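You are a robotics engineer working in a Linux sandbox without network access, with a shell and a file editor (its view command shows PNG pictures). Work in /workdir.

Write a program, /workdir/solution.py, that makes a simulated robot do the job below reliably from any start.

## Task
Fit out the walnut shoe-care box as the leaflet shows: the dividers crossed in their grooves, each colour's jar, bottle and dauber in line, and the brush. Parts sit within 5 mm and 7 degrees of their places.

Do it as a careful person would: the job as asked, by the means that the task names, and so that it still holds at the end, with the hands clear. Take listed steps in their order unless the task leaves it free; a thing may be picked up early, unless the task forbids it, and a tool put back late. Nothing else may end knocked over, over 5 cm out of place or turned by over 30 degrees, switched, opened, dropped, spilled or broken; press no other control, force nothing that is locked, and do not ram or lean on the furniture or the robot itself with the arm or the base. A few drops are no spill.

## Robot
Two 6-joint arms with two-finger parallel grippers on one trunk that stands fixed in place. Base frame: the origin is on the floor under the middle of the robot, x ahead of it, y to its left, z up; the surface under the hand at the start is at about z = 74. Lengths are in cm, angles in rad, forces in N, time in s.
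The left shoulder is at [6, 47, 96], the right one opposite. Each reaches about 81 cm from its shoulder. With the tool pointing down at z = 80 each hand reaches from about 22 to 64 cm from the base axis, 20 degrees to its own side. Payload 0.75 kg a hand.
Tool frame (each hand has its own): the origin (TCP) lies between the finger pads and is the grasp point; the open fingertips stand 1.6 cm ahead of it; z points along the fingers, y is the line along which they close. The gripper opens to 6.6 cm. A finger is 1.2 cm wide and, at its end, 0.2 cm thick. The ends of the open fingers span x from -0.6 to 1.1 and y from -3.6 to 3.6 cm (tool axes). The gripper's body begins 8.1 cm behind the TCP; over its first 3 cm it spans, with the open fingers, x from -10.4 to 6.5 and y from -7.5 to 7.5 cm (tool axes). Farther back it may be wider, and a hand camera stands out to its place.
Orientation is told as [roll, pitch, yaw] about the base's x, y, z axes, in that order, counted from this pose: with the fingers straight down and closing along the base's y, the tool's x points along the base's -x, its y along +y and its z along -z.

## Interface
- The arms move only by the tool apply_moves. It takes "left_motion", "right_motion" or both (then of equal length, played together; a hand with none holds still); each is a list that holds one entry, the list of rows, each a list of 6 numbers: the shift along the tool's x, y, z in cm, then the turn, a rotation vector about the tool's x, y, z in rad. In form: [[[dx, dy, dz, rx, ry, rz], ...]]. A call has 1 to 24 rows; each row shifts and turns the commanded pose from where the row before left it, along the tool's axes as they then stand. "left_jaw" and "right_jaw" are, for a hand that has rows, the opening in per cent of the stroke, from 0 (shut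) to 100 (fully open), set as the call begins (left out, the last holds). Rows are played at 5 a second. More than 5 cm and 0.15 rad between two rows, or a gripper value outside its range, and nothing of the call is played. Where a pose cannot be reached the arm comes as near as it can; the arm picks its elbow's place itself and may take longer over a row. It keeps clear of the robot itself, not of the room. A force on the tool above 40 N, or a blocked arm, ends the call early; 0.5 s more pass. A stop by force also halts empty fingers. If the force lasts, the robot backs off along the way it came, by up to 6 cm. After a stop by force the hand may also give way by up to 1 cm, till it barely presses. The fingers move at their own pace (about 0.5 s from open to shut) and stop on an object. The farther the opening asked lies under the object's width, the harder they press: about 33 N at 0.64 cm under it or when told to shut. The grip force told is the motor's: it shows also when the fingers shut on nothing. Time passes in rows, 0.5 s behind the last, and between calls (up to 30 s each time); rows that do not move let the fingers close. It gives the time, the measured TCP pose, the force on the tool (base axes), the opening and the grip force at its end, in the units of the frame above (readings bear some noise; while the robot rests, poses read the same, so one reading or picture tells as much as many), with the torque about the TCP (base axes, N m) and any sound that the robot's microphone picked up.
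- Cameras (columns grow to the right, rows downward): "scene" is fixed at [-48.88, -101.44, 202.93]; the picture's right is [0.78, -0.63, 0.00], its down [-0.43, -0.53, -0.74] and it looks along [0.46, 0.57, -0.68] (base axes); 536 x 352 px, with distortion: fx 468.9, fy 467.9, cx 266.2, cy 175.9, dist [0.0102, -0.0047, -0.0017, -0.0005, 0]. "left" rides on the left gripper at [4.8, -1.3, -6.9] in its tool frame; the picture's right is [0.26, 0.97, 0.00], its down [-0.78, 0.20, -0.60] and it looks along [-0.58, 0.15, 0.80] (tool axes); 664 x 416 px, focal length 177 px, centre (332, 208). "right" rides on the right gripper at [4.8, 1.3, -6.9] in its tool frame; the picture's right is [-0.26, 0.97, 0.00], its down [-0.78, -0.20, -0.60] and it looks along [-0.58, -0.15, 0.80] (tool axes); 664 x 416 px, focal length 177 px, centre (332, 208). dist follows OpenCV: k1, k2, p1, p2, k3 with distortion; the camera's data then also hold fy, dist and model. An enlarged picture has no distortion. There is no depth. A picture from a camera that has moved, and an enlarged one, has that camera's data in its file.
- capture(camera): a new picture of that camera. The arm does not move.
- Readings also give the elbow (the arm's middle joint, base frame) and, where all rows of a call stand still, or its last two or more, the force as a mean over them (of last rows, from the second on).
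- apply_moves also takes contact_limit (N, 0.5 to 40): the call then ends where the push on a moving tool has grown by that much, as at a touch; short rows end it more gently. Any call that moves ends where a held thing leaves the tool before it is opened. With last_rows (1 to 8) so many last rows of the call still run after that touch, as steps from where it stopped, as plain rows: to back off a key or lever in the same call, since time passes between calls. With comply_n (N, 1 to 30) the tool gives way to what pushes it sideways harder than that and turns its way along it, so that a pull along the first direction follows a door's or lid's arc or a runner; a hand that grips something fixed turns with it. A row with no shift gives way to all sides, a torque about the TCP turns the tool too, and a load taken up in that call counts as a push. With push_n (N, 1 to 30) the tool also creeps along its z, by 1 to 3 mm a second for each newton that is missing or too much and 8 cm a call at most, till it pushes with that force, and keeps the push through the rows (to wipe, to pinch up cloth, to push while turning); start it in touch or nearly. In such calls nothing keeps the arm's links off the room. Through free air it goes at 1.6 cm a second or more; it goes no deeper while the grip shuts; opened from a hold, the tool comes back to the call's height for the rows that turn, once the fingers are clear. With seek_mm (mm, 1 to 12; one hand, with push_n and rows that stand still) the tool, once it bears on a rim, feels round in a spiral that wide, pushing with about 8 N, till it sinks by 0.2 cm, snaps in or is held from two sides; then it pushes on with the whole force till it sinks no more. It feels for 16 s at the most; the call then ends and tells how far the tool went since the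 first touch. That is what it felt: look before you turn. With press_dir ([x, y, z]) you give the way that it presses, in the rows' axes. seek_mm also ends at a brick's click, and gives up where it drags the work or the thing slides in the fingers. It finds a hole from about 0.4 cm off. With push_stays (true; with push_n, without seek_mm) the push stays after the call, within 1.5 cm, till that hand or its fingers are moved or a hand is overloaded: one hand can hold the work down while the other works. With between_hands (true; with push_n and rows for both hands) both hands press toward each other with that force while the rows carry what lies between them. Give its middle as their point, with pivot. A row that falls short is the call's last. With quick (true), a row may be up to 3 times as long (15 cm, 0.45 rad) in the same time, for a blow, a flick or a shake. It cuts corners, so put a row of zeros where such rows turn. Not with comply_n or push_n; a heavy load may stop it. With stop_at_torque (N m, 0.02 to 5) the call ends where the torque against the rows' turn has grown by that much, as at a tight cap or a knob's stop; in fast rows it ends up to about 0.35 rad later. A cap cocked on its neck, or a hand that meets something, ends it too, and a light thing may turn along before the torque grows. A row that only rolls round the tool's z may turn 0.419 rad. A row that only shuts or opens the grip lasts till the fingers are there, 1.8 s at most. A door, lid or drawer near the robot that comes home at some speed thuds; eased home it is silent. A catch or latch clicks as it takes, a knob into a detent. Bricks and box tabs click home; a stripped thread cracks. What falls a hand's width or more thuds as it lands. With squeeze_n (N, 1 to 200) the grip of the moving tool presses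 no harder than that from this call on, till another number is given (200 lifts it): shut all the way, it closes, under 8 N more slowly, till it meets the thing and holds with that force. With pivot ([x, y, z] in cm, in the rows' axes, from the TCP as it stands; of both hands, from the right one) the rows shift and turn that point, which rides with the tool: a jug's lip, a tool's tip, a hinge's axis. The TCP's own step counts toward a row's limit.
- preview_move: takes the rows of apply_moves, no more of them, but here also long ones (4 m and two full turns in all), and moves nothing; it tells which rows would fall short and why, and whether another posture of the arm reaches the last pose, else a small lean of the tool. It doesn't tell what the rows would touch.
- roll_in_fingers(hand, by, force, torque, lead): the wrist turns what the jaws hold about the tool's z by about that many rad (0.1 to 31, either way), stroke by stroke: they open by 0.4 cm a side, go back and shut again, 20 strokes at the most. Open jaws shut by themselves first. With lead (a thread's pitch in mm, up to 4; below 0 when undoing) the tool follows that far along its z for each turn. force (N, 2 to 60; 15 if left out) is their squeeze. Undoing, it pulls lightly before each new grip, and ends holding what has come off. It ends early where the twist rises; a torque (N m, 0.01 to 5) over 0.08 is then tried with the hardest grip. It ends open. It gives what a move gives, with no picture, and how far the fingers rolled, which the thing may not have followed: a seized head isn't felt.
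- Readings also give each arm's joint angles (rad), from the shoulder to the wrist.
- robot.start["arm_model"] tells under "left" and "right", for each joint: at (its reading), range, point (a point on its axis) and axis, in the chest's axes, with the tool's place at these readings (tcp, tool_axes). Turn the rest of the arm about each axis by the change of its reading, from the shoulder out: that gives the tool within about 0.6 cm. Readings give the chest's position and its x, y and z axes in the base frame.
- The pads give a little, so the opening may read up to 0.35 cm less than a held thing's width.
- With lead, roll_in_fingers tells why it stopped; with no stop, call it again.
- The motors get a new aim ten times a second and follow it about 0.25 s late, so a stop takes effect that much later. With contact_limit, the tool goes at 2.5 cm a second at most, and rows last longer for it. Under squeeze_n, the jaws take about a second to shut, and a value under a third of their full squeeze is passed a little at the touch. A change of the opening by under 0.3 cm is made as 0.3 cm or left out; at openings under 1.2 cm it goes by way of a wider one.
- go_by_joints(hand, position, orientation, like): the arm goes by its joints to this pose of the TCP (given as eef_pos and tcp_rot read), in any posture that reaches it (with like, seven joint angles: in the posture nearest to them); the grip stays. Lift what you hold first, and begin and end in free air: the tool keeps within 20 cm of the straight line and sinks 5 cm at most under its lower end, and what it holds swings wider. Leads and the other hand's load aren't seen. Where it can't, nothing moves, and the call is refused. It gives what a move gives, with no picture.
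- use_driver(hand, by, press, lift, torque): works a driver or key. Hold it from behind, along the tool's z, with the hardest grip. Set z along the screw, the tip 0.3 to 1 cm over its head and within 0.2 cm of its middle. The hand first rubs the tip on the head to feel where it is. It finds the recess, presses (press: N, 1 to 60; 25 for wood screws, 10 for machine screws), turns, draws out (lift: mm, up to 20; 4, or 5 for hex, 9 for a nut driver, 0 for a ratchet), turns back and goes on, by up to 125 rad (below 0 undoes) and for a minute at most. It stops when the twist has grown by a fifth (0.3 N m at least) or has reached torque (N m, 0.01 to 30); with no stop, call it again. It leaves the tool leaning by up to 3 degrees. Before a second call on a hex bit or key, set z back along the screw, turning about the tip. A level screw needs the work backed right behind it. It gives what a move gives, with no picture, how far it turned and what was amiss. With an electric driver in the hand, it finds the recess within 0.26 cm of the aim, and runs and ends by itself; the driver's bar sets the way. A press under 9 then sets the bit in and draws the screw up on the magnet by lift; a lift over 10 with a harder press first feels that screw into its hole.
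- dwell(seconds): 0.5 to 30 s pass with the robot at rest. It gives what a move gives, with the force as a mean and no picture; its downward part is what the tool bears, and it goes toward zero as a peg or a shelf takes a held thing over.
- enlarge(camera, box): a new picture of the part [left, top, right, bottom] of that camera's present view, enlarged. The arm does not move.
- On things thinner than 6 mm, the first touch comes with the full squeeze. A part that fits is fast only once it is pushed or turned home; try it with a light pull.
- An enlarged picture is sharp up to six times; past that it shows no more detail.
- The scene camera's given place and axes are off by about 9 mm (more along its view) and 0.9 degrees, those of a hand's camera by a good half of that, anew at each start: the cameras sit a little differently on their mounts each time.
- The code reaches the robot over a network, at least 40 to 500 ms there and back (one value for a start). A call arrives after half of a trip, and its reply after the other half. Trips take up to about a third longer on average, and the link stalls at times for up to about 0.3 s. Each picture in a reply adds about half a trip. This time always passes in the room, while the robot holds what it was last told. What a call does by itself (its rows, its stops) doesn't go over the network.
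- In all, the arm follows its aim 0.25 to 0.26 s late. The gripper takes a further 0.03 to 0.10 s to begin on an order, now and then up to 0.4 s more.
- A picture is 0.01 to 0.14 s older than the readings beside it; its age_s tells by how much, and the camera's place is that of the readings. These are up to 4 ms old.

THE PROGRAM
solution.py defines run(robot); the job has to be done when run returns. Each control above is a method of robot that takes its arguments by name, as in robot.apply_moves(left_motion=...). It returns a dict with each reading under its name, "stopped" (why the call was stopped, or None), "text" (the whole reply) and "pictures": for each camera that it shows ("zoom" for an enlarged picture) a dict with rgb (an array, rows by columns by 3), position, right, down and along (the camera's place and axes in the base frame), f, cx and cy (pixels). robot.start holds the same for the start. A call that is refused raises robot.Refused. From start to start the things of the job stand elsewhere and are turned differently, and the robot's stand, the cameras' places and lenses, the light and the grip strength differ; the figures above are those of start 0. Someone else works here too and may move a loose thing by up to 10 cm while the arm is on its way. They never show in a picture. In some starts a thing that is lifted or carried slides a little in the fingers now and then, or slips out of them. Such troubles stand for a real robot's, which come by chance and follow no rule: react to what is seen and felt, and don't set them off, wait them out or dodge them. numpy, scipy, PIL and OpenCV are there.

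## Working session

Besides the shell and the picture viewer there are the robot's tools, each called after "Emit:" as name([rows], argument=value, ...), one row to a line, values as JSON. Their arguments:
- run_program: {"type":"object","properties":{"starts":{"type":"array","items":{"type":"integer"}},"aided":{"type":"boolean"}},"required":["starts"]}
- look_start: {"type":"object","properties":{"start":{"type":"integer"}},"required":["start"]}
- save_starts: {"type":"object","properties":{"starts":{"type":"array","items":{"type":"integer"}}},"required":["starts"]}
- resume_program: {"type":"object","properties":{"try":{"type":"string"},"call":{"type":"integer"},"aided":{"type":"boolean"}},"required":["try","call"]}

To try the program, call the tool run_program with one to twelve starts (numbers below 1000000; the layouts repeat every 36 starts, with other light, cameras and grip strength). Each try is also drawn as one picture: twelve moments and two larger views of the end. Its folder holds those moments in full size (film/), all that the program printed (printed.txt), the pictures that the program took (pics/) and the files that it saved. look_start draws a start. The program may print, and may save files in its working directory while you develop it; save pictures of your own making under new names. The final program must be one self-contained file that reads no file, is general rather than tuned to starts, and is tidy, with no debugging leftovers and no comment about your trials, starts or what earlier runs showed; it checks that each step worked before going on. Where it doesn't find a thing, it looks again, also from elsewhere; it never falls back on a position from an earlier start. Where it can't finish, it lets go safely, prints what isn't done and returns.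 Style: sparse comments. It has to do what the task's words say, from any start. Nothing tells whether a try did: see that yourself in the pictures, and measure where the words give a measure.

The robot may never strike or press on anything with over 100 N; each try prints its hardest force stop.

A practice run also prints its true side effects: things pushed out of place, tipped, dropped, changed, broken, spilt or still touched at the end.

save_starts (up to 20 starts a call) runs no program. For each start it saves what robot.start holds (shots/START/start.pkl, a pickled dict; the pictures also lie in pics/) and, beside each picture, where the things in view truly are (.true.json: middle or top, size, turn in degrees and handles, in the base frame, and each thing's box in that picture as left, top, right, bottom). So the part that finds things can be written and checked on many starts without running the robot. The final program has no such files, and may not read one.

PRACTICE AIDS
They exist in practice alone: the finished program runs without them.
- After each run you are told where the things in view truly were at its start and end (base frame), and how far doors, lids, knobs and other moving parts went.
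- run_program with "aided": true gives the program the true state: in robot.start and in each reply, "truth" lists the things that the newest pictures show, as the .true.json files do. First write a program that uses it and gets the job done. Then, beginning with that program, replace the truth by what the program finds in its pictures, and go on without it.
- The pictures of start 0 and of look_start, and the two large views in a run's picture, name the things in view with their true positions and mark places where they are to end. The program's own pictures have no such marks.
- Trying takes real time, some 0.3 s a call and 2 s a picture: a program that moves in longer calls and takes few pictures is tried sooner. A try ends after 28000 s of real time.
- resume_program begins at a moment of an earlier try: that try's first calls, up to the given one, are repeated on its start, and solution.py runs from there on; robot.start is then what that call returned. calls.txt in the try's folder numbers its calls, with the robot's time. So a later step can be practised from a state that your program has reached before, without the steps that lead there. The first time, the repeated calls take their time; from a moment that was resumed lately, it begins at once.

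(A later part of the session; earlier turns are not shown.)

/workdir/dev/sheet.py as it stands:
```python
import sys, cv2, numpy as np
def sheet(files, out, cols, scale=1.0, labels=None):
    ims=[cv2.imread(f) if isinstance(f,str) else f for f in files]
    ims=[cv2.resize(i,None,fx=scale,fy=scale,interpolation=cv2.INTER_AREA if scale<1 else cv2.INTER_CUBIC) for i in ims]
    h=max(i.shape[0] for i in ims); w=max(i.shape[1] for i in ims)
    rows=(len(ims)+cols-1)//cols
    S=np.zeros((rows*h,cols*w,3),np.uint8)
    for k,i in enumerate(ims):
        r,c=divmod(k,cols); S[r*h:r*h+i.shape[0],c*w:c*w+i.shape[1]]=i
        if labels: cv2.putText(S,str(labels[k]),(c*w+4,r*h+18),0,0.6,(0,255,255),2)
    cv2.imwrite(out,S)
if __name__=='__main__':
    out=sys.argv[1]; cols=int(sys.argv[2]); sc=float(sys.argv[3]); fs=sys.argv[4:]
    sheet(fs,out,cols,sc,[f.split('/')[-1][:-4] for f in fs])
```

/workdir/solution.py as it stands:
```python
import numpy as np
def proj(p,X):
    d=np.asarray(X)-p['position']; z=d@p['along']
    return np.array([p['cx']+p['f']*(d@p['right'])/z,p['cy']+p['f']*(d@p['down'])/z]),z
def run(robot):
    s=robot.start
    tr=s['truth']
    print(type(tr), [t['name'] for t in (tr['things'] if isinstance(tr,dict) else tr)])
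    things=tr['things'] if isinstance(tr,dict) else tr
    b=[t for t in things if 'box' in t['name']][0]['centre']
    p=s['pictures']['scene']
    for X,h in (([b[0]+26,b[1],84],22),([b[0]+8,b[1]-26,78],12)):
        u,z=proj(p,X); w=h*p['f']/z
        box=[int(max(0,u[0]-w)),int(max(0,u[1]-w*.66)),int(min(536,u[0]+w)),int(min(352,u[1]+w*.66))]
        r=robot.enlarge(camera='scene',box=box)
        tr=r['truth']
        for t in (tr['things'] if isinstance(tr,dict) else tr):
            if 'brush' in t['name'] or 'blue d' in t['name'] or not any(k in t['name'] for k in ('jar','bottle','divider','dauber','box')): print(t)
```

View /workdir/view/a.png

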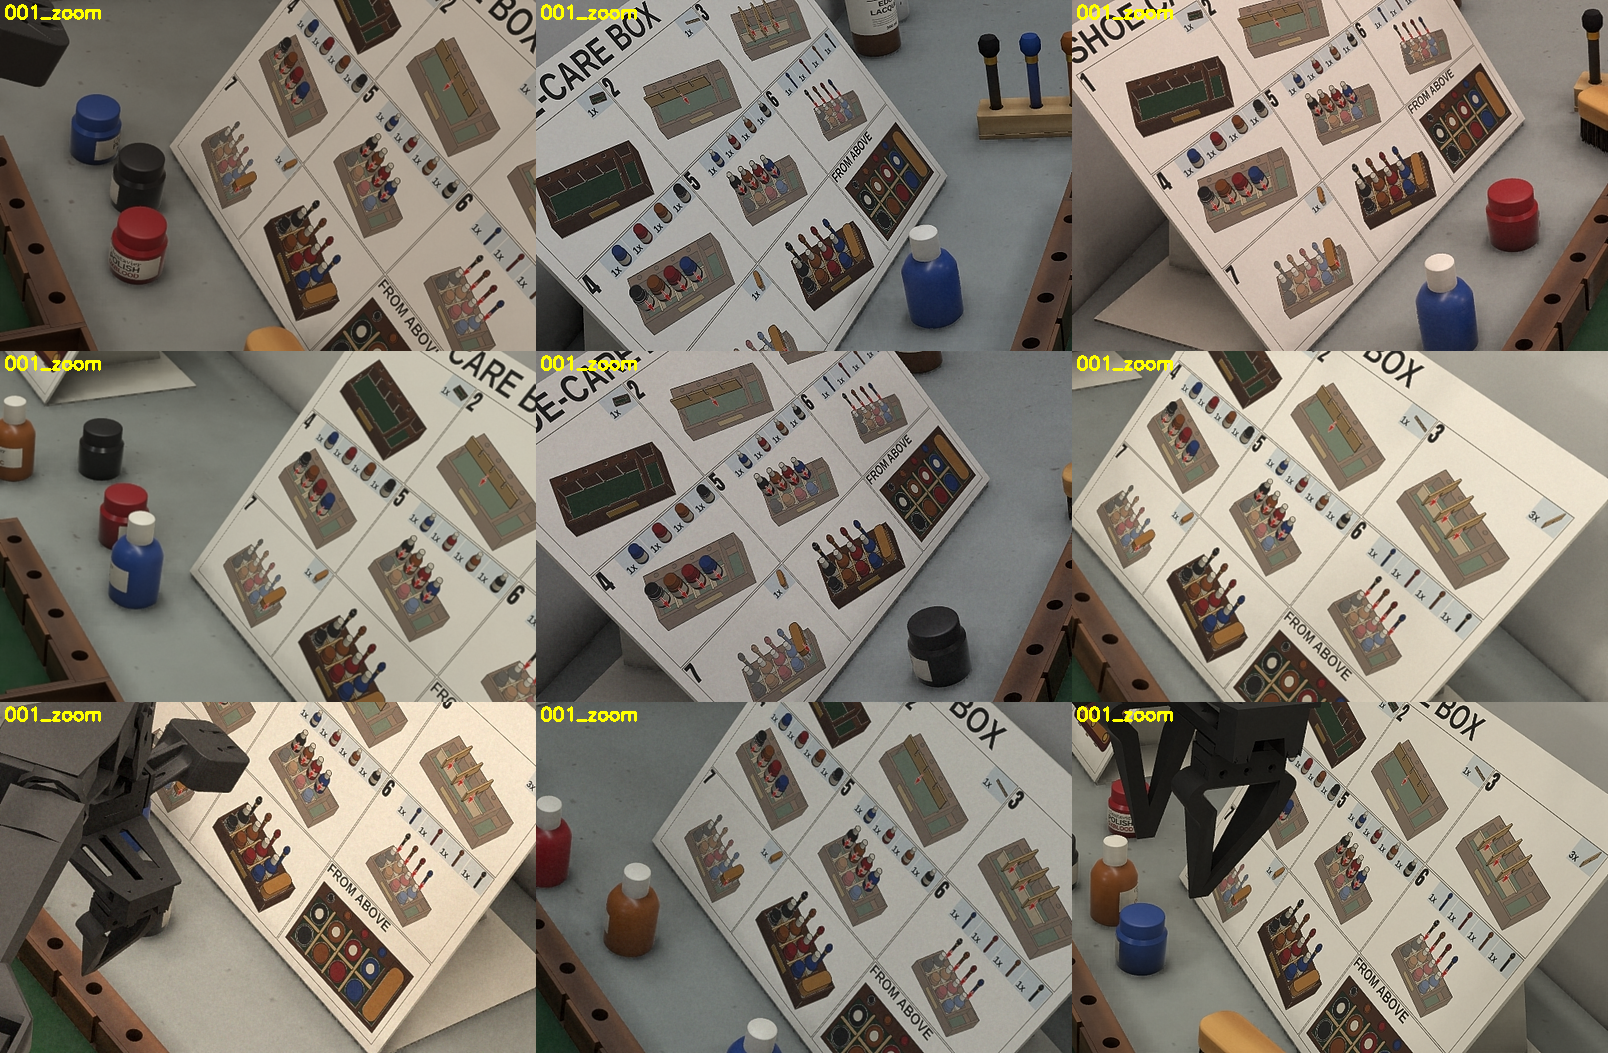

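```bash
cd /workdir; cat > dev/exp_base.py <<'E'
import time, pickle
import numpy as np
from scipy.spatial.transform import Rotation as Rot
R0=np.diag([-1.,1,-1])
def pose(p,R):
    T=np.eye(4);T[:3,:3]=R;T[:3,3]=p;return T
def rd(r,h):
    return pose(r[h+'_eef_pos'],Rot.from_euler('xyz',r[h+'_tcp_rot']).as_matrix()@R0)
def tool(p,az,tilt=0,roll=0):
    "az: heading of tool -x (deg); tilt: lean of the fingers toward az; roll about tool z"
    return pose(p,Rot.from_euler('z',az,degrees=True).as_matrix()@Rot.from_euler('y',-tilt,degrees=True).as_matrix()@R0@Rot.from_euler('z',roll,degrees=True).as_matrix())
def rows(A,B,step=3.,rstep=.12,n=None):
    d=B[:3,3]-A[:3,3]; w=Rot.from_matrix(A[:3,:3].T@B[:3,:3]).as_rotvec()
    n=n or max(1,int(np.ceil(max(np.linalg.norm(d)/step,np.linalg.norm(w)/rstep))))
    out=[];R=A[:3,:3]
    for i in range(n):
        out.append([float(v) for v in np.r_[R.T@d/n,w/n]]); R=R@Rot.from_rotvec(w/n).as_matrix()
    return out
def diff(A,B):
    return np.r_[B[:3,3]-A[:3,3],np.degrees(Rot.from_matrix(B[:3,:3]@A[:3,:3].T).as_rotvec())].round(2)
class Bot:
    def __init__(s,robot):
        s.r=robot;s.last=robot.start;s.cmd={h:rd(robot.start,h) for h in('left','right')};s.log=[]
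    def go(s,h,T,**k):
        rs=rows(s.cmd[h],T)
        for i in range(0,len(rs),24):
            s.last=s.r.apply_moves(**{h+'_motion':[rs[i:i+24]]},**k)
        s.cmd[h]=T
        return s.last
    def snap(s,h,box=None,tag=''):
        r=s.r.capture(camera=h) if box is None else s.r.enlarge(camera=h,box=box)
        p=r['pictures']['zoom' if box is not None else h]
        s.log.append(dict(cam=h,tag=tag,box=box,pic=p,read={k:v for k,v in s.last.items() if k not in('pictures','text')},cmd=dict(s.cmd)))
        return p
    def save(s): pickle.dump(s.log,open('log.pkl','wb'))
E
cat dev/exp_base.py - > solution.py <<'E'
def run(robot):
    b=Bot(robot)
    def show(h,tag):
        r=b.last
        print(tag,r['time'],diff(b.cmd[h],rd(r,h)),r[h+'_ft_force'],r['stopped'],list(r['pictures']))
    for i in range(3):
        b.last=robot.apply_moves(left_motion=[[[0]*6]]); show('left','zero')
    print(b.last['text']); print(list(b.last))
    b.go('right',tool([30,-35,105],30)); show('right','away')
    b.go('left',tool([42,3,96],-45,0)); show('left','m1')
    for i in range(2):
        b.last=robot.apply_moves(left_motion=[[[0]*6]]); show('left','zero')
    for d in ([.1,0,0],[.1,0,0],[.1,0,0],[.1,0,0],[-.1,0,0],[-.1,0,0],[-.1,0,0],[-.1,0,0],[-.5,0,0],[0,.2,0],[0,.2,0],[0,.2,0],[0,-.2,0],[0,-.2,0],[0,-.2,0],[0,0,.3],[0,0,.3],[0,0,.3],[0,0,.3],[0,0,-.3],[0,0,-.3],[0,0,-.3],[0,0,-.3]):
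        T=b.cmd['left'].copy();T[:3,3]+=d
        b.go('left',T); print(d,b.last['left_eef_pos'],diff(b.cmd['left'],rd(b.last,'left')),b.last['left_ft_force'])
    b.snap('left')
    r=robot.preview_move(left_motion=[rows(b.cmd['left'],tool([54,-5,80],-45,0),n=3)]);print(r['text']);print(list(r))
    b.go('left',tool([36,5,90],0,0)); show('left','m2')
    b.snap('left')
    b.snap('scene',[130,40,330,200])
    b.go('left',tool([36,5,90],90,0),left_jaw=0); show('left','m3')
    b.snap('left')
    b.snap('scene',[130,40,330,200])
    b.go('left',tool([36,5,90],-70,0),left_jaw=100); show('left','m3')
    b.snap('left')
    b.snap('scene',[130,40,330,200])
    b.save()
E
```

```text
(no output)
```

Emit:
run_program(starts=[1])

```text
start 1: the program ran to its end; ended at 40 s after 41 calls; force stops 0; side effects: none; picture: runs/006_start1/film.png
truly, at the start (base frame, cm): walnut shoe-care box middle [42.5, -3.6, 76.2], turned -82.0 degrees; long divider middle [26.3, -1.4, 76.5], turned -86.0 degrees; short divider middle [31.1, -25.8, 76.5], turned 11.0 degrees; short divider middle [31.9, -29.9, 76.5], turned 11.0 degrees; short divider middle [32.7, -34.0, 76.5], turned 11.0 degrees; black polish jar middle [42.1, 17.6, 76.6], turned -109.0 degrees; black tint bottle middle [31.1, 25.7, 78.2], turned 136.0 degrees; black dauber middle [56.8, -31.3, 79.8], turned -72.0 degrees; brown polish jar middle [26.9, 15.7, 76.6], turned 118.0 degrees; brown tint bottle middle [66.6, 21.1, 78.2], turned 167.0 degrees; brown dauber middle [48.8, -33.9, 79.8], turned -72.0 degrees; red polish jar middle [56.8, 5.2, 76.6], turned -18.0 degrees; red tint bottle middle [25.2, 33.7, 78.2], turned 83.0 degrees; red dauber middle [44.8, -35.2, 79.8], turned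 -72.0 degrees; blue polish jar middle [51.7, 25.7, 76.6], turned -166.0 degrees; blue tint bottle middle [40.8, 28.8, 78.2], turned 119.0 degrees
truly, at the end (base frame, cm): walnut shoe-care box middle [42.5, -3.6, 76.2], turned -82.0 degrees; long divider middle [26.3, -1.4, 76.5], turned -86.0 degrees; short divider middle [31.1, -25.8, 76.5], turned 11.0 degrees; short divider middle [31.9, -29.9, 76.5], turned 11.0 degrees; short divider middle [32.7, -34.0, 76.5], turned 11.0 degrees; black polish jar middle [42.1, 17.6, 76.6], turned -109.0 degrees; black tint bottle middle [31.1, 25.7, 78.2], turned 136.0 degrees; black dauber middle [56.8, -31.3, 79.8], turned -72.0 degrees; brown polish jar middle [26.9, 15.7, 76.6], turned 118.0 degrees; brown tint bottle middle [66.6, 21.1, 78.2], turned 167.0 degrees; brown dauber middle [48.8, -33.9, 79.8], turned -72.0 degrees; red polish jar middle [56.8, 5.2, 76.6], turned -18.0 degrees; red tint bottle middle [25.2, 33.7, 78.2], turned 83.0 degrees; red dauber middle [44.8, -35.2, 79.8], turned -72.0 degrees; blue polish jar middle [51.7, 25.7, 76.6], turned -166.0 degrees; blue tint bottle middle [40.8, 28.8, 78.2], turned 119.0 degrees
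0.08] [-4.7, 5.8, -0.7] None []
[0.1, 0, 0] [41.96, 2.88, 96.44] [-0.14 -0.12  0.44 -0.28 -0.45  0.08] [-3.8, 4.7, -1.3]
[0.1, 0, 0] [42.01, 2.92, 96.44] [-0.19 -0.08  0.44 -0.32 -0.41  0.02] [-5.2, 4.5, -1.8]
[0.1, 0, 0] [42.18, 2.91, 96.55] [-0.12 -0.09  0.55 -0.36 -0.45  0.02] [-4.7, 4.6, -0.5]
[0.1, 0, 0] [42.23, 2.94, 96.53] [-0.17 -0.06  0.53 -0.36 -0.45  0.02] [-4.3, 4.5, -0.5]
[-0.1, 0, 0] [42.26, 2.93, 96.46] [-0.04 -0.07  0.46 -0.36 -0.45  0.02] [0.5, -0.3, 1.0]
[-0.1, 0, 0] [42.19, 3.01, 95.94] [-0.01  0.01 -0.06  0.04 -0.04  0.02] [2.5, -2.7, 1.6]
[-0.1, 0, 0] [42.17, 3.07, 95.4] [ 0.07  0.07 -0.6   0.61  0.28  0.02] [3.4, -4.2, 0.9]
[-0.1, 0, 0] [42.13, 3.03, 95.24] [ 0.13  0.03 -0.76  0.65  0.32  0.02] [3.9, -3.6, 1.0]
[-0.5, 0, 0] [41.59, 3.0, 94.31] [ 0.09  0.   -1.69  1.42  1.01  0.02] [5.9, -7.9, 0.5]
[0, 0.2, 0] [41.5, 3.14, 94.37] [ 0.   -0.06 -1.63  1.34  0.93  0.02] [6.2, -8.6, 1.8]
[0, 0.2, 0] [41.43, 3.29, 94.29] [-0.07 -0.11 -1.71  1.42  1.01  0.02] [7.2, -8.8, 1.0]
[0, 0.2, 0] [41.4, 3.47, 94.41] [-0.1  -0.13 -1.59  1.34  0.93  0.08] [6.6, -8.1, 1.7]
[0, -0.2, 0] [41.4, 3.47, 94.42] [-0.1   0.07 -1.58  1.34  0.93  0.08] [1.7, -1.8, -0.3]
[0, -0.2, 0] [41.52, 3.29, 95.32] [ 0.02  0.09 -0.68  0.65  0.32  0.08] [-2.7, 3.6, -2.1]
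[0, -0.2, 0] [41.59, 3.11, 96.16] [ 0.09  0.11  0.16 -0.08 -0.24  0.02] [-4.4, 6.3, -2.7]
[0, 0, 0.3] [41.55, 3.08, 96.82] [ 0.05  0.08  0.52 -0.36 -0.53  0.02] [-5.1, 6.9, -2.8]
[0, 0, 0.3] [41.56, 3.04, 97.11] [ 0.06  0.04  0.51 -0.28 -0.45  0.02] [-0.7, -0.3, -0.1]
[0, 0, 0.3] [41.52, 3.1, 97.25] [ 0.02  0.1   0.35 -0.24 -0.32  0.02] [-4.6, 6.0, -2.3]
[0, 0, 0.3] [41.56, 3.03, 97.71] [ 0.06  0.03  0.51 -0.32 -0.49  0.02] [-1.2, 2.0, 1.2]
[0, 0, -0.3] [41.56, 3.03, 96.78] [ 0.06  0.03 -0.12  0.12 -0.04  0.02] [2.9, -3.0, 1.0]
[0, 0, -0.3] [41.55, 3.01, 95.99] [ 0.05  0.01 -0.61  0.53  0.28  0.02] [3.5, -4.7, 0.6]
[0, 0, -0.3] [41.55, 3.02, 95.46] [ 0.05  0.02 -0.84  0.77  0.53 -0.04] [3.1, -5.2, 0.7]
[0, 0, -0.3] [41.54, 2.99, 94.91] [ 0.04 -0.01 -1.09  0.89  0.65 -0.04] [5.3, -5.3, 1.1]
left hand would fall short: row 1, 2, 3 (row 1: the arm is stretched; short by 5.6 cm and 0.0 rad; no clear posture reaches the last pose from here)
['stopped', 'text', 'left hand would fall short', 'pictures']
m2 29.2 [ 0.06  0.15 -1.3   1.2   0.8  -0.12] [3.8, -5.8, -0.9] None []
m3 32.9 [-0.07  0.18 -1.25  1.32  0.8  -0.09] [2.6, -3.2, -1.1] None []
m3 39.5 [-0.1   0.17 -1.25  1.03  0.69  0.5 ] [2.3, -4.4, -0.2] None []
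```

```bash
cd /workdir; d=$(ls -d runs/* | tail -1); ls $d $d/pics | head -60;  python3 dev/sheet.py view/a.png 3 0.85 $(ls $d/pics/*.png | tail -6)
```

```text
runs/006_start1:
calls.txt
film
film.png
log.pkl
pics
printed.txt
solution.py

runs/006_start1/pics:
000_left.json
000_left.png
000_right.json
000_right.png
000_scene.json
000_scene.png
035_left.json
035_left.png
039_left.json
039_left.png
040_zoom.json
040_zoom.png
042_left.json
042_left.png
043_zoom.json
043_zoom.png
046_left.json
046_left.png
047_zoom.json
047_zoom.png
```

View /workdir/view/a.png

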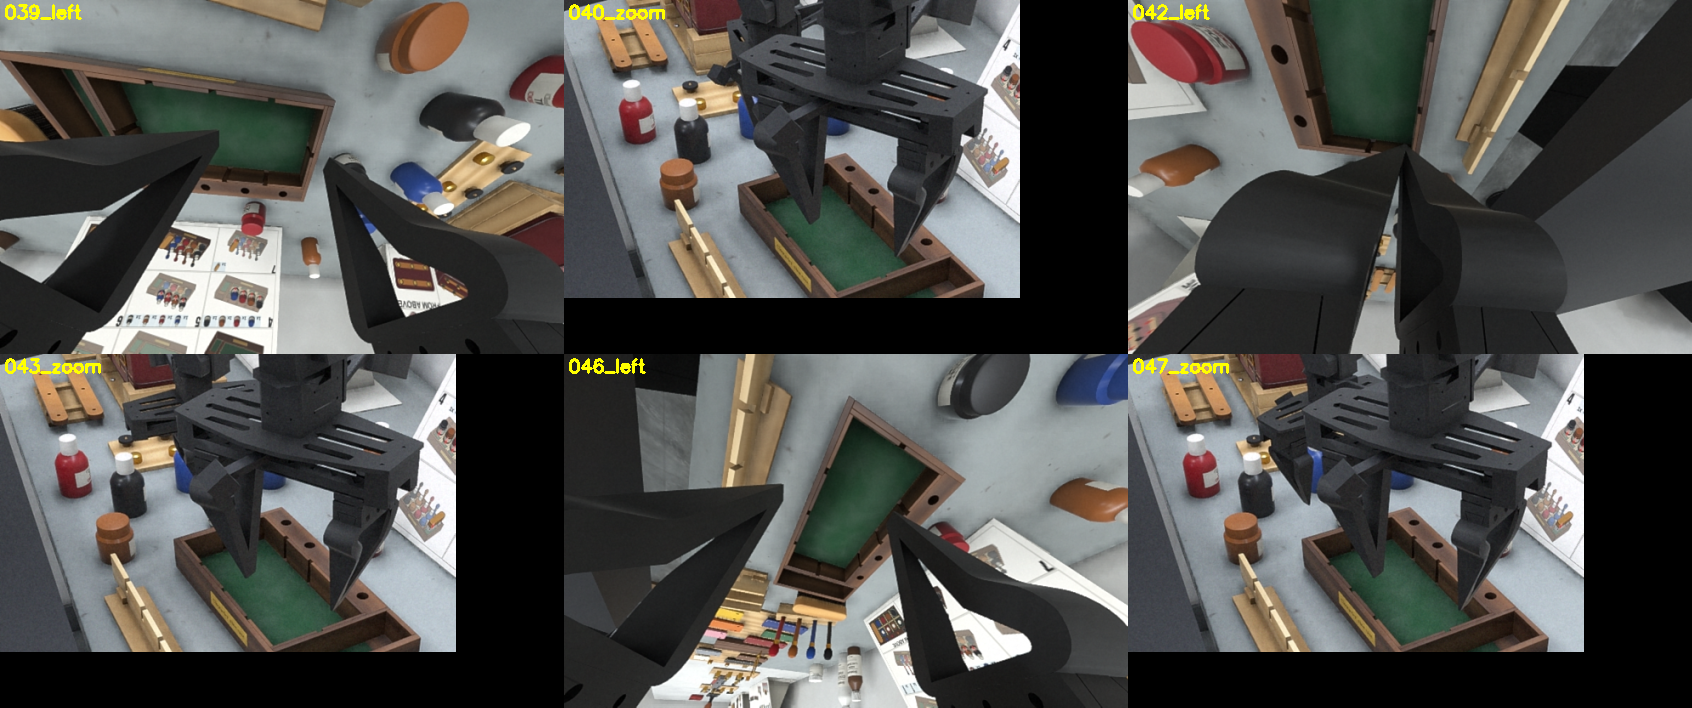

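```bash
cd /workdir; head -32 runs/006_start1/printed.txt; cat >> dev/exp_base.py <<'E'
class Kin:
    def __init__(s,m,chest=(0,0,96)):
        k=[0,1,3,4,5,6]
        s.at=np.array(m['at'])[k]; s.rng=np.array(m['range'])[k]
        s.pt=np.array(m['point'])[k]+chest; ax=np.array(m['axis'])[k]; s.ax=ax/np.linalg.norm(ax,axis=1)[:,None]
        s.T0=pose(np.array(m['tcp'])+chest,Rot.from_matrix(np.array(m['tool_axes']).T).as_matrix())
    def fk(s,q,jac=False):
        T=np.eye(4);P=[];A=[]
        for i in range(6):
            P.append(T[:3,:3]@s.pt[i]+T[:3,3]);A.append(T[:3,:3]@s.ax[i])
            R=Rot.from_rotvec(s.ax[i]*(q[i]-s.at[i])).as_matrix()
            T=T@pose(s.pt[i]-R@s.pt[i],R)
        T=T@s.T0
        if not jac: return T
        P=np.array(P);A=np.array(A)
        return T,np.r_[np.cross(A,T[:3,3]-P).T,A.T],P
    def ik(s,T,q):
        q=np.array(q,float)
        for it in range(60):
            F,J,_=s.fk(q,True)
            e=np.r_[T[:3,3]-F[:3,3],Rot.from_matrix(T[:3,:3]@F[:3,:3].T).as_rotvec()]
            W=np.array([1,1,1,20,20,20.]);J=J*W[:,None];e=e*W
            if np.abs(e).max()<1e-4:break
            dq=np.linalg.solve(J.T@J+1e-2*np.eye(6),J.T@e); q+=dq*min(1,.3/np.abs(dq).max())
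        return q,np.abs(e).max()
def qread(r,h): return np.array(r[h+'_joint angles'])[[0,1,3,4,5,6]]
E
cat dev/exp_base.py - > solution.py <<'E'
def run(robot):
    b=Bot(robot); h='left'
    K=Kin(robot.start['arm_model'][h]); data=[]
    np.set_printoptions(suppress=True,linewidth=200)
    rng=np.random.default_rng(0)
    b.go('right',tool([30,-35,105],30))
    for T in (tool([40,10,100],-45,20),tool([30,22,102],0,0),tool([52,0,100],-45,45)):
        b.go(h,T)
        q,e=K.ik(T,qread(b.last,h)); print('q',q.round(3),e,diff(K.fk(qread(b.last,h)),rd(b.last,h)))
        q0=q.copy()
        seq=[0]+[.008]*5+[-.008]*10+[.008]*5+[.04,.002,.002,.002,-.08,-.002,-.002,-.002,.04]
        for d in seq:
            q=q+d
            b.go(h,K.fk(q))
            qa=qread(b.last,h); r=robot.dwell(seconds=0.5); b.last=r
            print('%6.3f'%(q-q0)[0],((qa-q)*1000).round(0),((qread(r,h)-q)*1000).round(0),r[h+'_ft_force'],r[h+'_torque'])
E
```

```text
zero 0.8 [-0.08 -0.02  0.01 -0.11  0.11  0.  ] [-0.9, 2.2, -1.6] None []
zero 1.6 [-0.07 -0.02  0.02 -0.11  0.11  0.  ] [-1.0, 1.7, -0.9] None []
zero 2.4 [-0.06 -0.02  0.02 -0.11  0.11  0.  ] [-1.7, 1.4, -1.0] None []
time: 2.4
left_eef_pos: [34.64, 7.1, 103.5]
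left_tcp_rot: [0.008, 0.009, 0.0]
left_ft_force: [-1.7, 1.4, -1.0]
left_mean force: [-0.88, 1.19, -0.56]
left_torque: [-0.03, -0.04, 0.01]
left_opening: 6.6
left_grasp_force: 0.0
left_joint angles: [0.948, 0.501, 0.0, 0.935, 0.003, 1.717, 0.946]
left_elbow: [17.51, 31.1, 119.5]
right_eef_pos: [35.07, -22.84, 106.72]
right_tcp_rot: [-0.007, 0.009, 0.0]
right_ft_force: [0.2, 0.5, -0.5]
right_mean force: [-0.3, 0.1, -0.46]
right_torque: [0.01, -0.01, -0.01]
right_opening: 6.6
right_grasp_force: 0.0
right_joint angles: [0.693, 0.072, 0.0, 1.461, 0.0, 1.621, 0.693]
right_elbow: [12.19, -41.8, 125.5]
left joints allow a turn about the tool's z of: [4.014, -2.094]
chest position: [0.01, 0.02, 95.98]
chest axes: [[1.0, 0.0, 0.0], [0.0, 1.0, 0.0], [0.0, 0.0, 1.0]]
['stopped', 'text', 'time', 'left_eef_pos', 'left_tcp_rot', 'left_ft_force', 'left_mean force', 'left_torque', 'left_opening', 'left_grasp_force', 'left_joint angles', 'left_elbow', 'right_eef_pos', 'right_tcp_rot', 'right_ft_force', 'right_mean force', 'right_torque', 'right_opening', 'right_grasp_force', 'right_joint angles', 'right_elbow', "left joints allow a turn about the tool's z of", 'chest position', 'chest axes', 'pictures']
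away 4.0 [ 0.24  0.24 -0.2  -0.17  0.63 -0.09] [2.7, 1.5, 1.1] None []
m1 6.0 [-0.15  0.01  0.53 -0.2  -0.37  0.31] [-5.1, 5.6, -2.8] None []
zero 6.9 [-0.14 -0.01  0.54 -0.2  -0.36  0.08] [-3.7, 5.8, -1.2] None []
zero 7.7 [-0.13 -0.01  0.55 -0.2  -0.36  0.08] [-4.7, 5.8, -0.7] None []
[0.1, 0, 0] [41.96, 2.88, 96.44] [-0.14 -0.12  0.44 -0.28 -0.45  0.08] [-3.8, 4.7, -1.3]
[0.1, 0, 0] [42.01, 2.92, 96.44] [-0.19 -0.08  0.44 -0.32 -0.41  0.02] [-5.2, 4.5, -1.8]
```

Emit:
run_program(starts=[1])

```text
start 1: the program ran to its end; ended at 185 s after 184 calls; force stops 0; side effects: none; picture: runs/007_start1/film.png
truly, at the start (base frame, cm): walnut shoe-care box middle [42.5, -3.6, 76.2], turned -82.0 degrees; long divider middle [26.3, -1.4, 76.5], turned -86.0 degrees; short divider middle [31.1, -25.8, 76.5], turned 11.0 degrees; short divider middle [31.9, -29.9, 76.5], turned 11.0 degrees; short divider middle [32.7, -34.0, 76.5], turned 11.0 degrees; black polish jar middle [42.1, 17.6, 76.6], turned -109.0 degrees; black tint bottle middle [31.1, 25.7, 78.2], turned 136.0 degrees; black dauber middle [56.8, -31.3, 79.8], turned -72.0 degrees; brown polish jar middle [26.9, 15.7, 76.6], turned 118.0 degrees; brown tint bottle middle [66.6, 21.1, 78.2], turned 167.0 degrees; brown dauber middle [48.8, -33.9, 79.8], turned -72.0 degrees; red polish jar middle [56.8, 5.2, 76.6], turned -18.0 degrees; red tint bottle middle [25.2, 33.7, 78.2], turned 83.0 degrees; red dauber middle [44.8, -35.2, 79.8], turned -72.0 degrees; blue polish jar middle [51.7, 25.7, 76.6], turned -166.0 degrees; blue tint bottle middle [40.8, 28.8, 78.2], turned 119.0 degrees
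truly, at the end (base frame, cm): walnut shoe-care box middle [42.5, -3.6, 76.2], turned -82.0 degrees; long divider middle [26.3, -1.4, 76.5], turned -86.0 degrees; short divider middle [31.1, -25.8, 76.5], turned 11.0 degrees; short divider middle [31.9, -29.9, 76.5], turned 11.0 degrees; short divider middle [32.7, -34.0, 76.5], turned 11.0 degrees; black polish jar middle [42.1, 17.6, 76.6], turned -109.0 degrees; black tint bottle middle [31.1, 25.7, 78.2], turned 136.0 degrees; black dauber middle [56.8, -31.3, 79.8], turned -72.0 degrees; brown polish jar middle [26.9, 15.7, 76.6], turned 118.0 degrees; brown tint bottle middle [66.6, 21.1, 78.2], turned 167.0 degrees; brown dauber middle [48.8, -33.9, 79.8], turned -72.0 degrees; red polish jar middle [56.8, 5.2, 76.6], turned -18.0 degrees; red tint bottle middle [25.2, 33.7, 78.2], turned 83.0 degrees; red dauber middle [44.8, -35.2, 79.8], turned -72.0 degrees; blue polish jar middle [51.7, 25.7, 76.6], turned -166.0 degrees; blue tint bottle middle [40.8, 28.8, 78.2], turned 119.0 degrees
1]
 0.040 [ -3. -12.  -8.   2.   3.  -3.] [ -3. -11.  -5.   4.   1.  -3.] [1.1, -0.7, 1.7] [0.11, 0.09, -0.01]
 0.032 [ 2. -3.  3. 10.  9. -1.] [ 2. -3.  1. 10.  8. -1.] [-2.5, 1.8, -0.2] [0.02, 0.08, 0.01]
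 0.024 [ 1.  5.  9.  8.  7. -1.] [ 1.  5.  8.  6.  5. -1.] [-1.8, 2.4, 0.1] [0.06, 0.14, 0.02]
 0.016 [-0. 13.  2. 12. 11. -6.] [-0. 13.  2.  9.  4. -6.] [2.6, -2.5, 0.0] [0.09, 0.07, 0.03]
 0.008 [ 1. 21.  4.  5. 11.  2.] [ 1. 21.  3. -1.  5.  2.] [1.7, -0.8, -0.8] [0.05, 0.12, -0.03]
 0.000 [-1. 29.  9. 13.  6. -7.] [-1. 28.  7. 14.  6. -7.] [-0.1, -0.1, -2.0] [0.01, -0.03, -0.03]
-0.008 [ 1. 32.  8.  7. 11. -3.] [ 1. 30.  6.  7. 11. -4.] [0.1, -0.5, -2.2] [0.03, 0.07, 0.02]
-0.016 [ 2. 33.  2.  2. 12.  5.] [ 2. 31.  2.  1.  7.  5.] [2.5, -3.2, -0.6] [0.05, 0.1, -0.02]
-0.024 [ 3. 31.  8.  2.  9.  3.] [ 3. 31.  8.  2.  9.  1.] [0.9, -0.7, -1.3] [0.06, 0.09, 0.01]
-0.032 [-1. 32.  6. 13. 12. -8.] [-1. 32.  4. 13. 12. -8.] [0.1, 0.1, -2.4] [0.05, 0.01, -0.01]
-0.040 [ 2. 33.  2.  4. 10.  5.] [ 2. 31.  2.  4.  8.  3.] [1.7, -1.8, -1.0] [0.0, 0.03, 0.01]
-0.032 [-3. 23. -3. -3. -0.  2.] [-3. 21. -1. -3. -0.  2.] [4.8, -3.9, 0.3] [-0.03, -0.02, -0.01]
-0.024 [-4. 13. -0.  5. -3. -4.] [-2. 13. -0.  5.  1. -4.] [2.2, -1.0, -0.1] [-0.04, -0.07, -0.01]
-0.016 [-1.  5. -7. -3. -0.  2.] [-1.  5. -7. -3. -0.  2.] [1.1, -1.9, -1.5] [-0.03, -0.1, 0.0]
-0.008 [-2. -3. -9. -0.  4.  3.] [-2. -3. -8.  1.  6.  3.] [0.8, 0.3, 1.0] [-0.05, -0.1, -0.01]
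 0.000 [ -3. -11. -10.   4.   1.  -4.] [ -3. -11.  -9.   4.   1.  -4.] [1.0, -0.3, 1.1] [-0.05, -0.12, 0.01]
 0.040 [ -3. -16.  -5.  -1.  -2.  -3.] [ -3. -16.  -3.  -1.  -2.  -2.] [0.7, -0.2, 0.9] [0.01, -0.02, -0.01]
 0.042 [ -1. -16.  -2.  -0.  -2.  -2.] [ -0. -13.  -2.  -2.   6.   2.] [-2.4, 3.1, -0.5] [-0.04, -0.06, 0.0]
 0.044 [ -2. -13.  -4.  -4.   4.   0.] [ -2. -13.  -4.  -4.   4.   0.] [-0.2, 0.0, 0.9] [0.04, -0.02, -0.03]
 0.046 [ -2. -13.  -6.  -2.   6.  -2.] [ -2. -11.  -6.  -2.   6.  -2.] [-1.3, 2.2, 1.0] [-0.04, -0.07, -0.02]
-0.034 [-1. 28. 15.  6.  6. -3.] [-1. 28. 11.  8.  6. -4.] [0.2, -0.9, -1.5] [0.04, 0.01, -0.02]
-0.036 [-0. 29. 12. 10.  4. -6.] [-0. 29. 10. 10.  4. -6.] [0.4, -0.4, -2.2] [0.12, 0.04, 0.01]
-0.038 [-2. 31. -0.  2. 11.  3.] [-2. 29. -0. -4. 10.  7.] [1.6, -2.3, -1.5] [0.0, 0.05, -0.02]
-0.040 [-0. 31.  2. -2. 12.  9.] [-0. 31. -0. -2. 12.  9.] [1.6, -2.0, -1.7] [0.05, 0.0, -0.01]
 0.000 [ -3. -11.  -7.  -0.   1.  -2.] [ -1. -11.  -7.  -0.   3.  -2.] [-0.4, 0.3, 0.8] [-0.06, -0.1, 0.01]
```

```bash
cd /workdir; d=$(ls -d runs/* | tail -1); head -72 $d/printed.txt | cut -c1-120
```

```text
q [ 0.834  0.271  1.451 -0.019  1.071  0.054] 1.776526318053584e-06 [-0.02  0.03 -0.03  0.09  0.07  0.  ]
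 0.000 [ 2. 20. -1.  2.  2. -0.] [ 2. 20. -1.  2.  2. -0.] [2.9, -3.6, -0.1] [0.03, 0.0, 0.0]
 0.008 [-1. 12. -2. -3. -4. -3.] [-1. 12. -0. -3. -4. -3.] [2.6, -3.5, 0.2] [-0.07, -0.06, 0.02]
 0.016 [ -4.   3.  -4.   1.  -3. -11.] [-4.  3. -4.  3. -3. -9.] [2.8, -2.8, 1.0] [-0.05, -0.08, -0.02]
 0.024 [-3. -5. -2. -3. -6. -1.] [-1. -5. -2. -2. -4. -1.] [0.0, -0.9, 0.8] [-0.06, -0.07, -0.05]
 0.032 [ -4. -13.  -6.   3.  -3.  -6.] [ -4. -13.  -5.   3.  -3.  -6.] [0.8, -0.6, 0.5] [-0.03, -0.05, -0.05]
 0.040 [ -3. -16.  -4.  -2.  -4.  -5.] [ -3. -16.  -2.   0.  -4.  -5.] [-0.4, 0.8, 1.5] [-0.02, -0.09, -0.02]
 0.032 [ 1. -8.  6.  6. -0. -0.] [-0. -8.  6.  6. -0. -2.] [-0.4, 0.1, 0.4] [0.04, 0.09, 0.0]
 0.024 [ 1. -0. 10.  5.  6.  2.] [ 1. -0.  7.  5.  6.  2.] [-1.1, 1.5, -1.7] [0.0, 0.01, 0.01]
 0.016 [ 2.  8. 11.  3.  2.  5.] [ 2.  8. 11.  3.  2.  5.] [-0.4, 1.6, -0.9] [0.1, 0.1, 0.02]
 0.008 [ 1. 16.  9.  6.  5. -4.] [-1. 16.  9.  8.  3. -4.] [-0.3, -1.4, -0.7] [0.07, 0.04, -0.05]
 0.000 [ 2. 24.  8.  3.  8. -0.] [ 2. 22.  8.  3.  6. -2.] [1.1, -1.3, -0.6] [0.07, 0.07, 0.04]
-0.008 [ 1. 23. 11.  4.  5.  1.] [ 1. 23.  9.  4.  5.  1.] [-0.6, -1.0, -1.5] [0.01, 0.06, 0.02]
-0.016 [ 1. 23. 10.  9.  4. -0.] [ 1. 21. 10.  9.  4. -1.] [-0.4, -0.3, -2.0] [0.05, 0.09, -0.02]
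-0.024 [ 2. 20. 11.  5. -0.  3.] [ 2. 18. 11.  5. -0.  3.] [1.3, -0.7, -2.0] [0.0, 0.07, 0.02]
-0.032 [ 4. 23.  9.  4.  8.  4.] [ 3. 23.  7.  4.  6.  2.] [1.0, -1.6, -1.0] [0.06, 0.09, -0.02]
-0.040 [-0. 24.  8.  8.  7. -0.] [-0. 22.  6.  3.  7. -0.] [1.3, -1.3, -0.5] [0.07, 0.07, 0.02]
-0.032 [-4. 14. -2.  4. -2. -5.] [-4. 14. -0.  6. -2. -5.] [2.2, -1.8, 0.2] [-0.02, -0.07, -0.05]
-0.024 [-4.  4.  2.  3. -9. -6.] [-4.  4.  4.  3. -9. -6.] [2.1, -2.6, 0.9] [-0.02, -0.02, -0.01]
-0.016 [-1. -4. -2. -5. -3. -1.] [ 1. -4. -2. -5. -3. -1.] [1.9, -0.8, 0.2] [-0.03, -0.1, -0.04]
-0.008 [ -0. -12.  -3.  -4.  -4.  -2.] [ -0. -12.  -3.  -3.  -2.  -2.] [-0.8, 0.6, -0.5] [-0.05, -0.09, 0.01]
 0.000 [ -1. -18.  -2.   2.  -6.  -5.] [ -1. -18.  -1.   2.  -6.  -5.] [-0.5, -0.6, 1.1] [-0.04, -0.09, 0.03]
 0.040 [ -1. -18.  -6.  -4.   1.  -5.] [ -1. -16.  -4.  -4.   1.  -5.] [1.2, 0.1, 1.4] [-0.04, -0.08, -0.01]
 0.042 [ -2. -16.  -1.   1.  -1.  -2.] [ -0. -15.  -1.  -2.   1.   2.] [0.2, 0.5, 1.7] [-0.02, 0.02, -0.02]
 0.044 [ -2. -17.  -1.   1.  -1.  -0.] [ -2. -17.  -1.   1.  -1.  -0.] [0.7, -0.3, 1.3] [0.02, 0.01, 0.02]
 0.046 [ -0. -19.  -1.  -1.  -3.   1.] [ -0. -19.  -1.  -1.  -3.   1.] [0.3, -0.5, 0.7] [-0.05, 0.01, -0.02]
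-0.034 [ 1. 23. 11.  4.  7.  1.] [ 1. 21. 11.  4. -0. -1.] [1.9, -1.8, -0.3] [0.07, 0.05, 0.0]
-0.036 [-0. 22. 11.  6.  2. -2.] [-0. 22.  9.  6.  3. -2.] [1.3, -0.6, -1.8] [-0.06, -0.03, 0.03]
-0.038 [ 2. 22. 11.  1.  4. -0.] [ 2. 22.  9.  1.  4. -0.] [0.1, -0.7, -2.0] [-0.02, 0.03, 0.01]
-0.040 [-0. 19. 11.  7. -0. -2.] [-0. 17. 11.  7. -1. -2.] [1.1, -0.9, -1.5] [0.05, 0.09, 0.03]
 0.000 [ -1. -18.  -2.  -2.  -5.  -2.] [ -1. -16.  -2.  -2.  -3.  -2.] [-0.4, -0.6, 0.4] [-0.06, -0.06, 0.0]
q [ 0.806 -0.033  1.744  0.001  1.431  0.805] 3.6830201821658193e-07 [ 0.    0.03  0.02  0.02  0.02 -0.02]
 0.000 [ 4. 14. -2. -4. -7.  1.] [ 4. 12. -0. -3. -5.  1.] [3.4, -2.5, 0.7] [-0.04, -0.11, -0.02]
 0.008 [-4.  4. -1.  3. -8. -7.] [-4.  4. -0.  3. -8. -7.] [2.5, -2.1, 0.1] [-0.01, -0.05, -0.02]
 0.016 [ -3.  -4.   1.   0. -12.  -8.] [-3. -4.  5.  4. -9. -2.] [0.7, -0.7, 0.6] [-0.07, -0.09, -0.06]
 0.024 [ -1. -12.  -2.  -2.  -6.   0.] [ -1. -12.  -2.  -2.  -6.   0.] [0.7, -0.7, -0.1] [-0.06, -0.08, -0.03]
 0.032 [  0. -20.   1.  -5.  -9.  -3.] [  0. -20.   2.  -3.  -9.  -3.] [1.0, -0.6, 1.3] [0.0, -0.09, 0.0]
 0.040 [ -3. -19.  -0.  -1. -10.  -7.] [ -3. -19.  -0.  -1. -10.  -7.] [0.1, 0.0, 0.6] [-0.02, -0.08, 0.0]
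 0.032 [  5. -11.   8.   0.  -2.   1.] [  5. -11.   8.   0.  -2.   1.] [-1.4, 1.4, -0.2] [-0.06, -0.01, -0.03]
 0.024 [ 3. -3. 14.  5. -3. -2.] [ 3. -3. 14.  5. -3. -2.] [-1.1, 0.8, -1.7] [0.08, 0.07, 0.01]
 0.016 [ 0.  5. 13.  6.  0. -2.] [-2.  5. 12.  6.  0. -2.] [-0.7, 0.9, -1.7] [0.08, 0.08, 0.01]
 0.008 [ 1. 13.  9.  5.  3.  0.] [ 1. 13.  7.  5.  3.  0.] [0.0, -0.4, -1.7] [0.08, 0.06, 0.0]
 0.000 [ 6. 14. 12.  1. -2.  5.] [ 4. 12. 10. -1. -3.  5.] [1.0, -1.2, -1.3] [0.05, 0.05, 0.01]
-0.008 [ 0. 15. 11.  7.  3.  1.] [ 0. 13.  9.  7.  3.  1.] [0.2, -0.7, -1.3] [0.04, 0.11, 0.02]
-0.016 [-1. 14. 10.  5.  4.  3.] [-1. 14.  9.  5.  4.  3.] [0.3, -0.3, -1.9] [0.05, 0.06, -0.04]
-0.024 [ 2. 13. 11.  4.  5. -1.] [ 2. 12. 10.  4.  5. -1.] [0.8, -0.4, -1.5] [0.0, 0.09, -0.01]
-0.032 [ 1. 13. 14.  3.  1.  0.] [ 1. 11. 12.  3.  1.  0.] [-0.1, 0.3, -2.0] [0.06, 0.12, 0.02]
-0.040 [ 2. 12. 15.  2.  2.  3.] [ 0. 12. 12.  2.  2.  1.] [-0.2, -0.4, -2.2] [0.04, 0.07, 0.02]
-0.032 [-4.  4.  4.  1. -4. -3.] [-4.  2.  4.  3. -3. -3.] [1.7, -0.2, -0.6] [-0.07, -0.13, -0.02]
-0.024 [-4. -6. -3.  0. -7. -4.] [-4. -6. -1.  0. -7. -4.] [0.7, -1.8, 0.9] [-0.07, -0.12, -0.05]
-0.016 [ -5. -14.   2.   1. -12.  -7.] [ -3. -14.   2.   1.  -5.  -5.] [0.2, 1.0, 0.7] [-0.05, -0.05, -0.04]
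-0.008 [ -4. -20.  -3.  -2.  -6.  -6.] [ -4. -20.  -3.  -2.  -6.  -6.] [0.1, 0.1, 0.4] [-0.03, -0.08, -0.03]
 0.000 [ -3. -19.  -2.  -1.  -7.   0.] [ -3. -19.  -2.  -1.  -5.   0.] [0.5, 0.8, 0.6] [-0.05, -0.09, -0.02]
 0.040 [ -3. -21.  -2.  -1. -10.  -4.] [  0. -17.  -2.  -1.  -5.   0.] [0.0, 0.7, 0.2] [-0.09, -0.03, -0.01]
 0.042 [ -2. -16.  -4.  -1.  -3.  -2.] [ -2. -16.  -2.  -1.  -3.  -2.] [0.0, -1.1, 1.1] [-0.04, -0.06, 0.01]
 0.044 [ -2. -18.  -3.  -1.  -5.  -4.] [ -2. -18.  -1.  -1.  -5.  -4.] [0.2, -0.1, 1.0] [0.02, 0.02, 0.0]
 0.046 [ -4. -18.  -3.  -2.  -6.  -6.] [ -2. -18.  -1.  -2.  -6.  -6.] [-0.6, 0.3, 0.9] [-0.07, -0.07, 0.02]
-0.034 [ 1. 15. 13.  5.  1.  2.] [-4. 13. 11.  5. -1. -1.] [0.2, 0.5, -1.8] [0.08, 0.04, 0.01]
-0.036 [-2. 13. 11.  5.  0. -1.] [-4. 11.  9.  5.  0. -1.] [1.3, -0.3, -1.4] [0.06, 0.08, 0.02]
-0.038 [-2. 13. 11.  7.  0.  1.] [-2. 13. 10.  7.  2.  1.] [0.8, -1.2, -1.8] [-0.01, 0.01, 0.03]
-0.040 [-2. 10. 10.  8. -2.  3.] [-2. 10. 10.  8. -3.  3.] [0.7, -2.5, -1.3] [0.05, 0.06, -0.03]
 0.000 [ -5. -18.  -7.  -1.  -5.  -2.] [ -3. -18.  -4.   1.  -5.   0.] [0.2, 0.1, 1.0] [-0.07, -0.08, 0.0]
q [ 0.799  0.599  1.082 -0.016  0.676  0.021] 1.1130144059734448e-06 [ 0.03  0.01 -0.04  0.05  0.06  0.05]
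 0.000 [ -0. -14.  11.  -0.   6.   7.] [ -0. -13.   9.  -0.   6.   7.] [-3.6, 3.4, -0.3] [0.04, 0.06, -0.01]
 0.008 [ -1. -15.   1.  -8.  -2.   6.] [ -1. -14.   1.  -8.  -2.   8.] [-2.2, 2.1, -1.1] [-0.04, -0.08, -0.04]
 0.016 [ -3. -13.  -5.   3.   1.  -9.] [ -3. -13.  -5.   3.   1.  -9.] [0.8, 0.1, 0.3] [-0.05, -0.1, -0.02]
 0.024 [ -4. -16.  -1.   2.  -5.  -8.] [ -3. -14.  -1.   2.  -5.  -7.] [0.3, 0.1, 0.7] [-0.01, -0.03, -0.01]
 0.032 [ -4. -11.  -7.   5.   2.  -6.] [ -4. -11.  -7.   5.   2.  -4.] [0.7, -0.4, 0.9] [0.0, -0.01, -0.01]
 0.040 [ -3. -12.  -8.   2.   3.  -3.] [ -3. -11.  -5.   4.   1.  -3.] [1.1, -0.7, 1.7] [0.11, 0.09, -0.01]
 0.032 [ 2. -3.  3. 10.  9. -1.] [ 2. -3.  1. 10.  8. -1.] [-2.5, 1.8, -0.2] [0.02, 0.08, 0.01]
 0.024 [ 1.  5.  9.  8.  7. -1.] [ 1.  5.  8.  6.  5. -1.] [-1.8, 2.4, 0.1] [0.06, 0.14, 0.02]
 0.016 [-0. 13.  2. 12. 11. -6.] [-0. 13.  2.  9.  4. -6.] [2.6, -2.5, 0.0] [0.09, 0.07, 0.03]
```

```bash
cd /workdir; cat >> dev/exp_base.py <<'E'
def proj(p,X):
    d=np.asarray(X,float)-p['position']; z=d@p['along']
    return np.stack([p['cx']+p['f']*(d@p['right'])/z,p['cy']+p['f']*(d@p['down'])/z],-1),z
def zbox(p,X,half,W=536,H=352):
    u,z=proj(p,X); w=half*p['f']/z; h=w*H/W
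    u=np.clip(u,[w,h],[W-w,H-h])
    return [int(u[0]-w),int(u[1]-h),int(u[0]+w),int(u[1]+h)]
E
cat dev/exp_base.py - > solution.py <<'E'
def run(robot):
    b=Bot(robot)
    S=robot.start['pictures']['scene']
    b.go('right',tool([22,-30,112],30,0)); b.go('left',tool([30,30,108],-30,0))
    for X,h in (([42.5,-3.6,77],16),([42,4,77],9),([43,-12,77],9),([26.3,-1.4,76.5],12),([31.9,-29.9,76.5],10),([50,-33,80],11),([48,-22,77],9),([56.8,5.2,77],8),([31,26,78],10),([68,-3,85],28),([64,-12,80],9),([66,-2,80],9),([68,8,86],9),([68,-2,86],9)):
        b.snap('scene',zbox(S,X,h),'s')
    def look(h,T,zs):
        b.go(h,T); p=b.snap(h)
        for X,hf in zs: b.snap(h,zbox(p,X,hf,664,416))
    look('left',tool([44,2,96],-20,-10),[([41,4,77],9),([43,-8,77],9)])
    look('left',tool([40,4,92],-80,0),[([41,7,77],6),([42,0,77],6)])
    look('left',tool([30,2,90],-86,0),[([26,4,77],6),([26,-3,77],6)])
    look('left',tool([30,0,90],0,-10),[([26,4,77],6),([26,-5,77],7)])
    b.go('left',tool([30,30,108],-30,0))
    look('right',tool([42,-12,94],10,0),[([43,-10,77],8)])
    look('right',tool([34,-30,90],11,0),[([32,-30,77],7)])
    look('right',tool([30,-22,90],80,0),[([31,-26,77],7)])
    look('right',tool([48,-26,94],20,0),[([49,-23,77],8),([48,-34,80],8)])
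    # gripper seen by the scene camera
    for az,jaw in ((70,100),(160,100),(-20,100),(70,0)):
        b.go('right',tool([30,-30,92],az,0),right_jaw=jaw)
        b.snap('scene',zbox(S,[30,-30,101],22),'g')
        b.snap('scene',zbox(S,[30,-30,95],10),'g')
    b.save()
E
```

```text
(no output)
```

Emit:
run_program(starts=[1])

```text
start 1: the program ran to its end; ended at 49 s after 59 calls; force stops 0; side effects: none; picture: runs/008_start1/film.png
truly, at the start (base frame, cm): walnut shoe-care box middle [42.5, -3.6, 76.2], turned -82.0 degrees; long divider middle [26.3, -1.4, 76.5], turned -86.0 degrees; short divider middle [31.1, -25.8, 76.5], turned 11.0 degrees; short divider middle [31.9, -29.9, 76.5], turned 11.0 degrees; short divider middle [32.7, -34.0, 76.5], turned 11.0 degrees; black polish jar middle [42.1, 17.6, 76.6], turned -109.0 degrees; black tint bottle middle [31.1, 25.7, 78.2], turned 136.0 degrees; black dauber middle [56.8, -31.3, 79.8], turned -72.0 degrees; brown polish jar middle [26.9, 15.7, 76.6], turned 118.0 degrees; brown tint bottle middle [66.6, 21.1, 78.2], turned 167.0 degrees; brown dauber middle [48.8, -33.9, 79.8], turned -72.0 degrees; red polish jar middle [56.8, 5.2, 76.6], turned -18.0 degrees; red tint bottle middle [25.2, 33.7, 78.2], turned 83.0 degrees; red dauber middle [44.8, -35.2, 79.8], turned -72.0 degrees; blue polish jar middle [51.7, 25.7, 76.6], turned -166.0 degrees; blue tint bottle middle [40.8, 28.8, 78.2], turned 119.0 degrees
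truly, at the end (base frame, cm): walnut shoe-care box middle [42.5, -3.6, 76.2], turned -82.0 degrees; long divider middle [26.3, -1.4, 76.5], turned -86.0 degrees; short divider middle [31.1, -25.8, 76.5], turned 11.0 degrees; short divider middle [31.9, -29.9, 76.5], turned 11.0 degrees; short divider middle [32.7, -34.0, 76.5], turned 11.0 degrees; black polish jar middle [42.1, 17.6, 76.6], turned -109.0 degrees; black tint bottle middle [31.1, 25.7, 78.2], turned 136.0 degrees; black dauber middle [56.8, -31.3, 79.8], turned -72.0 degrees; brown polish jar middle [26.9, 15.7, 76.6], turned 118.0 degrees; brown tint bottle middle [66.6, 21.1, 78.2], turned 167.0 degrees; brown dauber middle [48.8, -33.9, 79.8], turned -72.0 degrees; red polish jar middle [56.8, 5.2, 76.6], turned -18.0 degrees; red tint bottle middle [25.2, 33.7, 78.2], turned 83.0 degrees; red dauber middle [44.8, -35.2, 79.8], turned -72.0 degrees; blue polish jar middle [51.7, 25.7, 76.6], turned -166.0 degrees; blue tint bottle middle [40.8, 28.8, 78.2], turned 119.0 degrees
```

```bash
cd /workdir; d=$(ls -d runs/* | tail -1); ls $d/pics/*.png | wc -l;  python3 dev/sheet.py view/a.png 3 1 $(ls $d/pics/*.png | tail -n +4 | head -15); python3 dev/sheet.py view/b.png 4 0.8 $(ls $d/pics/*.png | tail -8)
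```

```text
46
```

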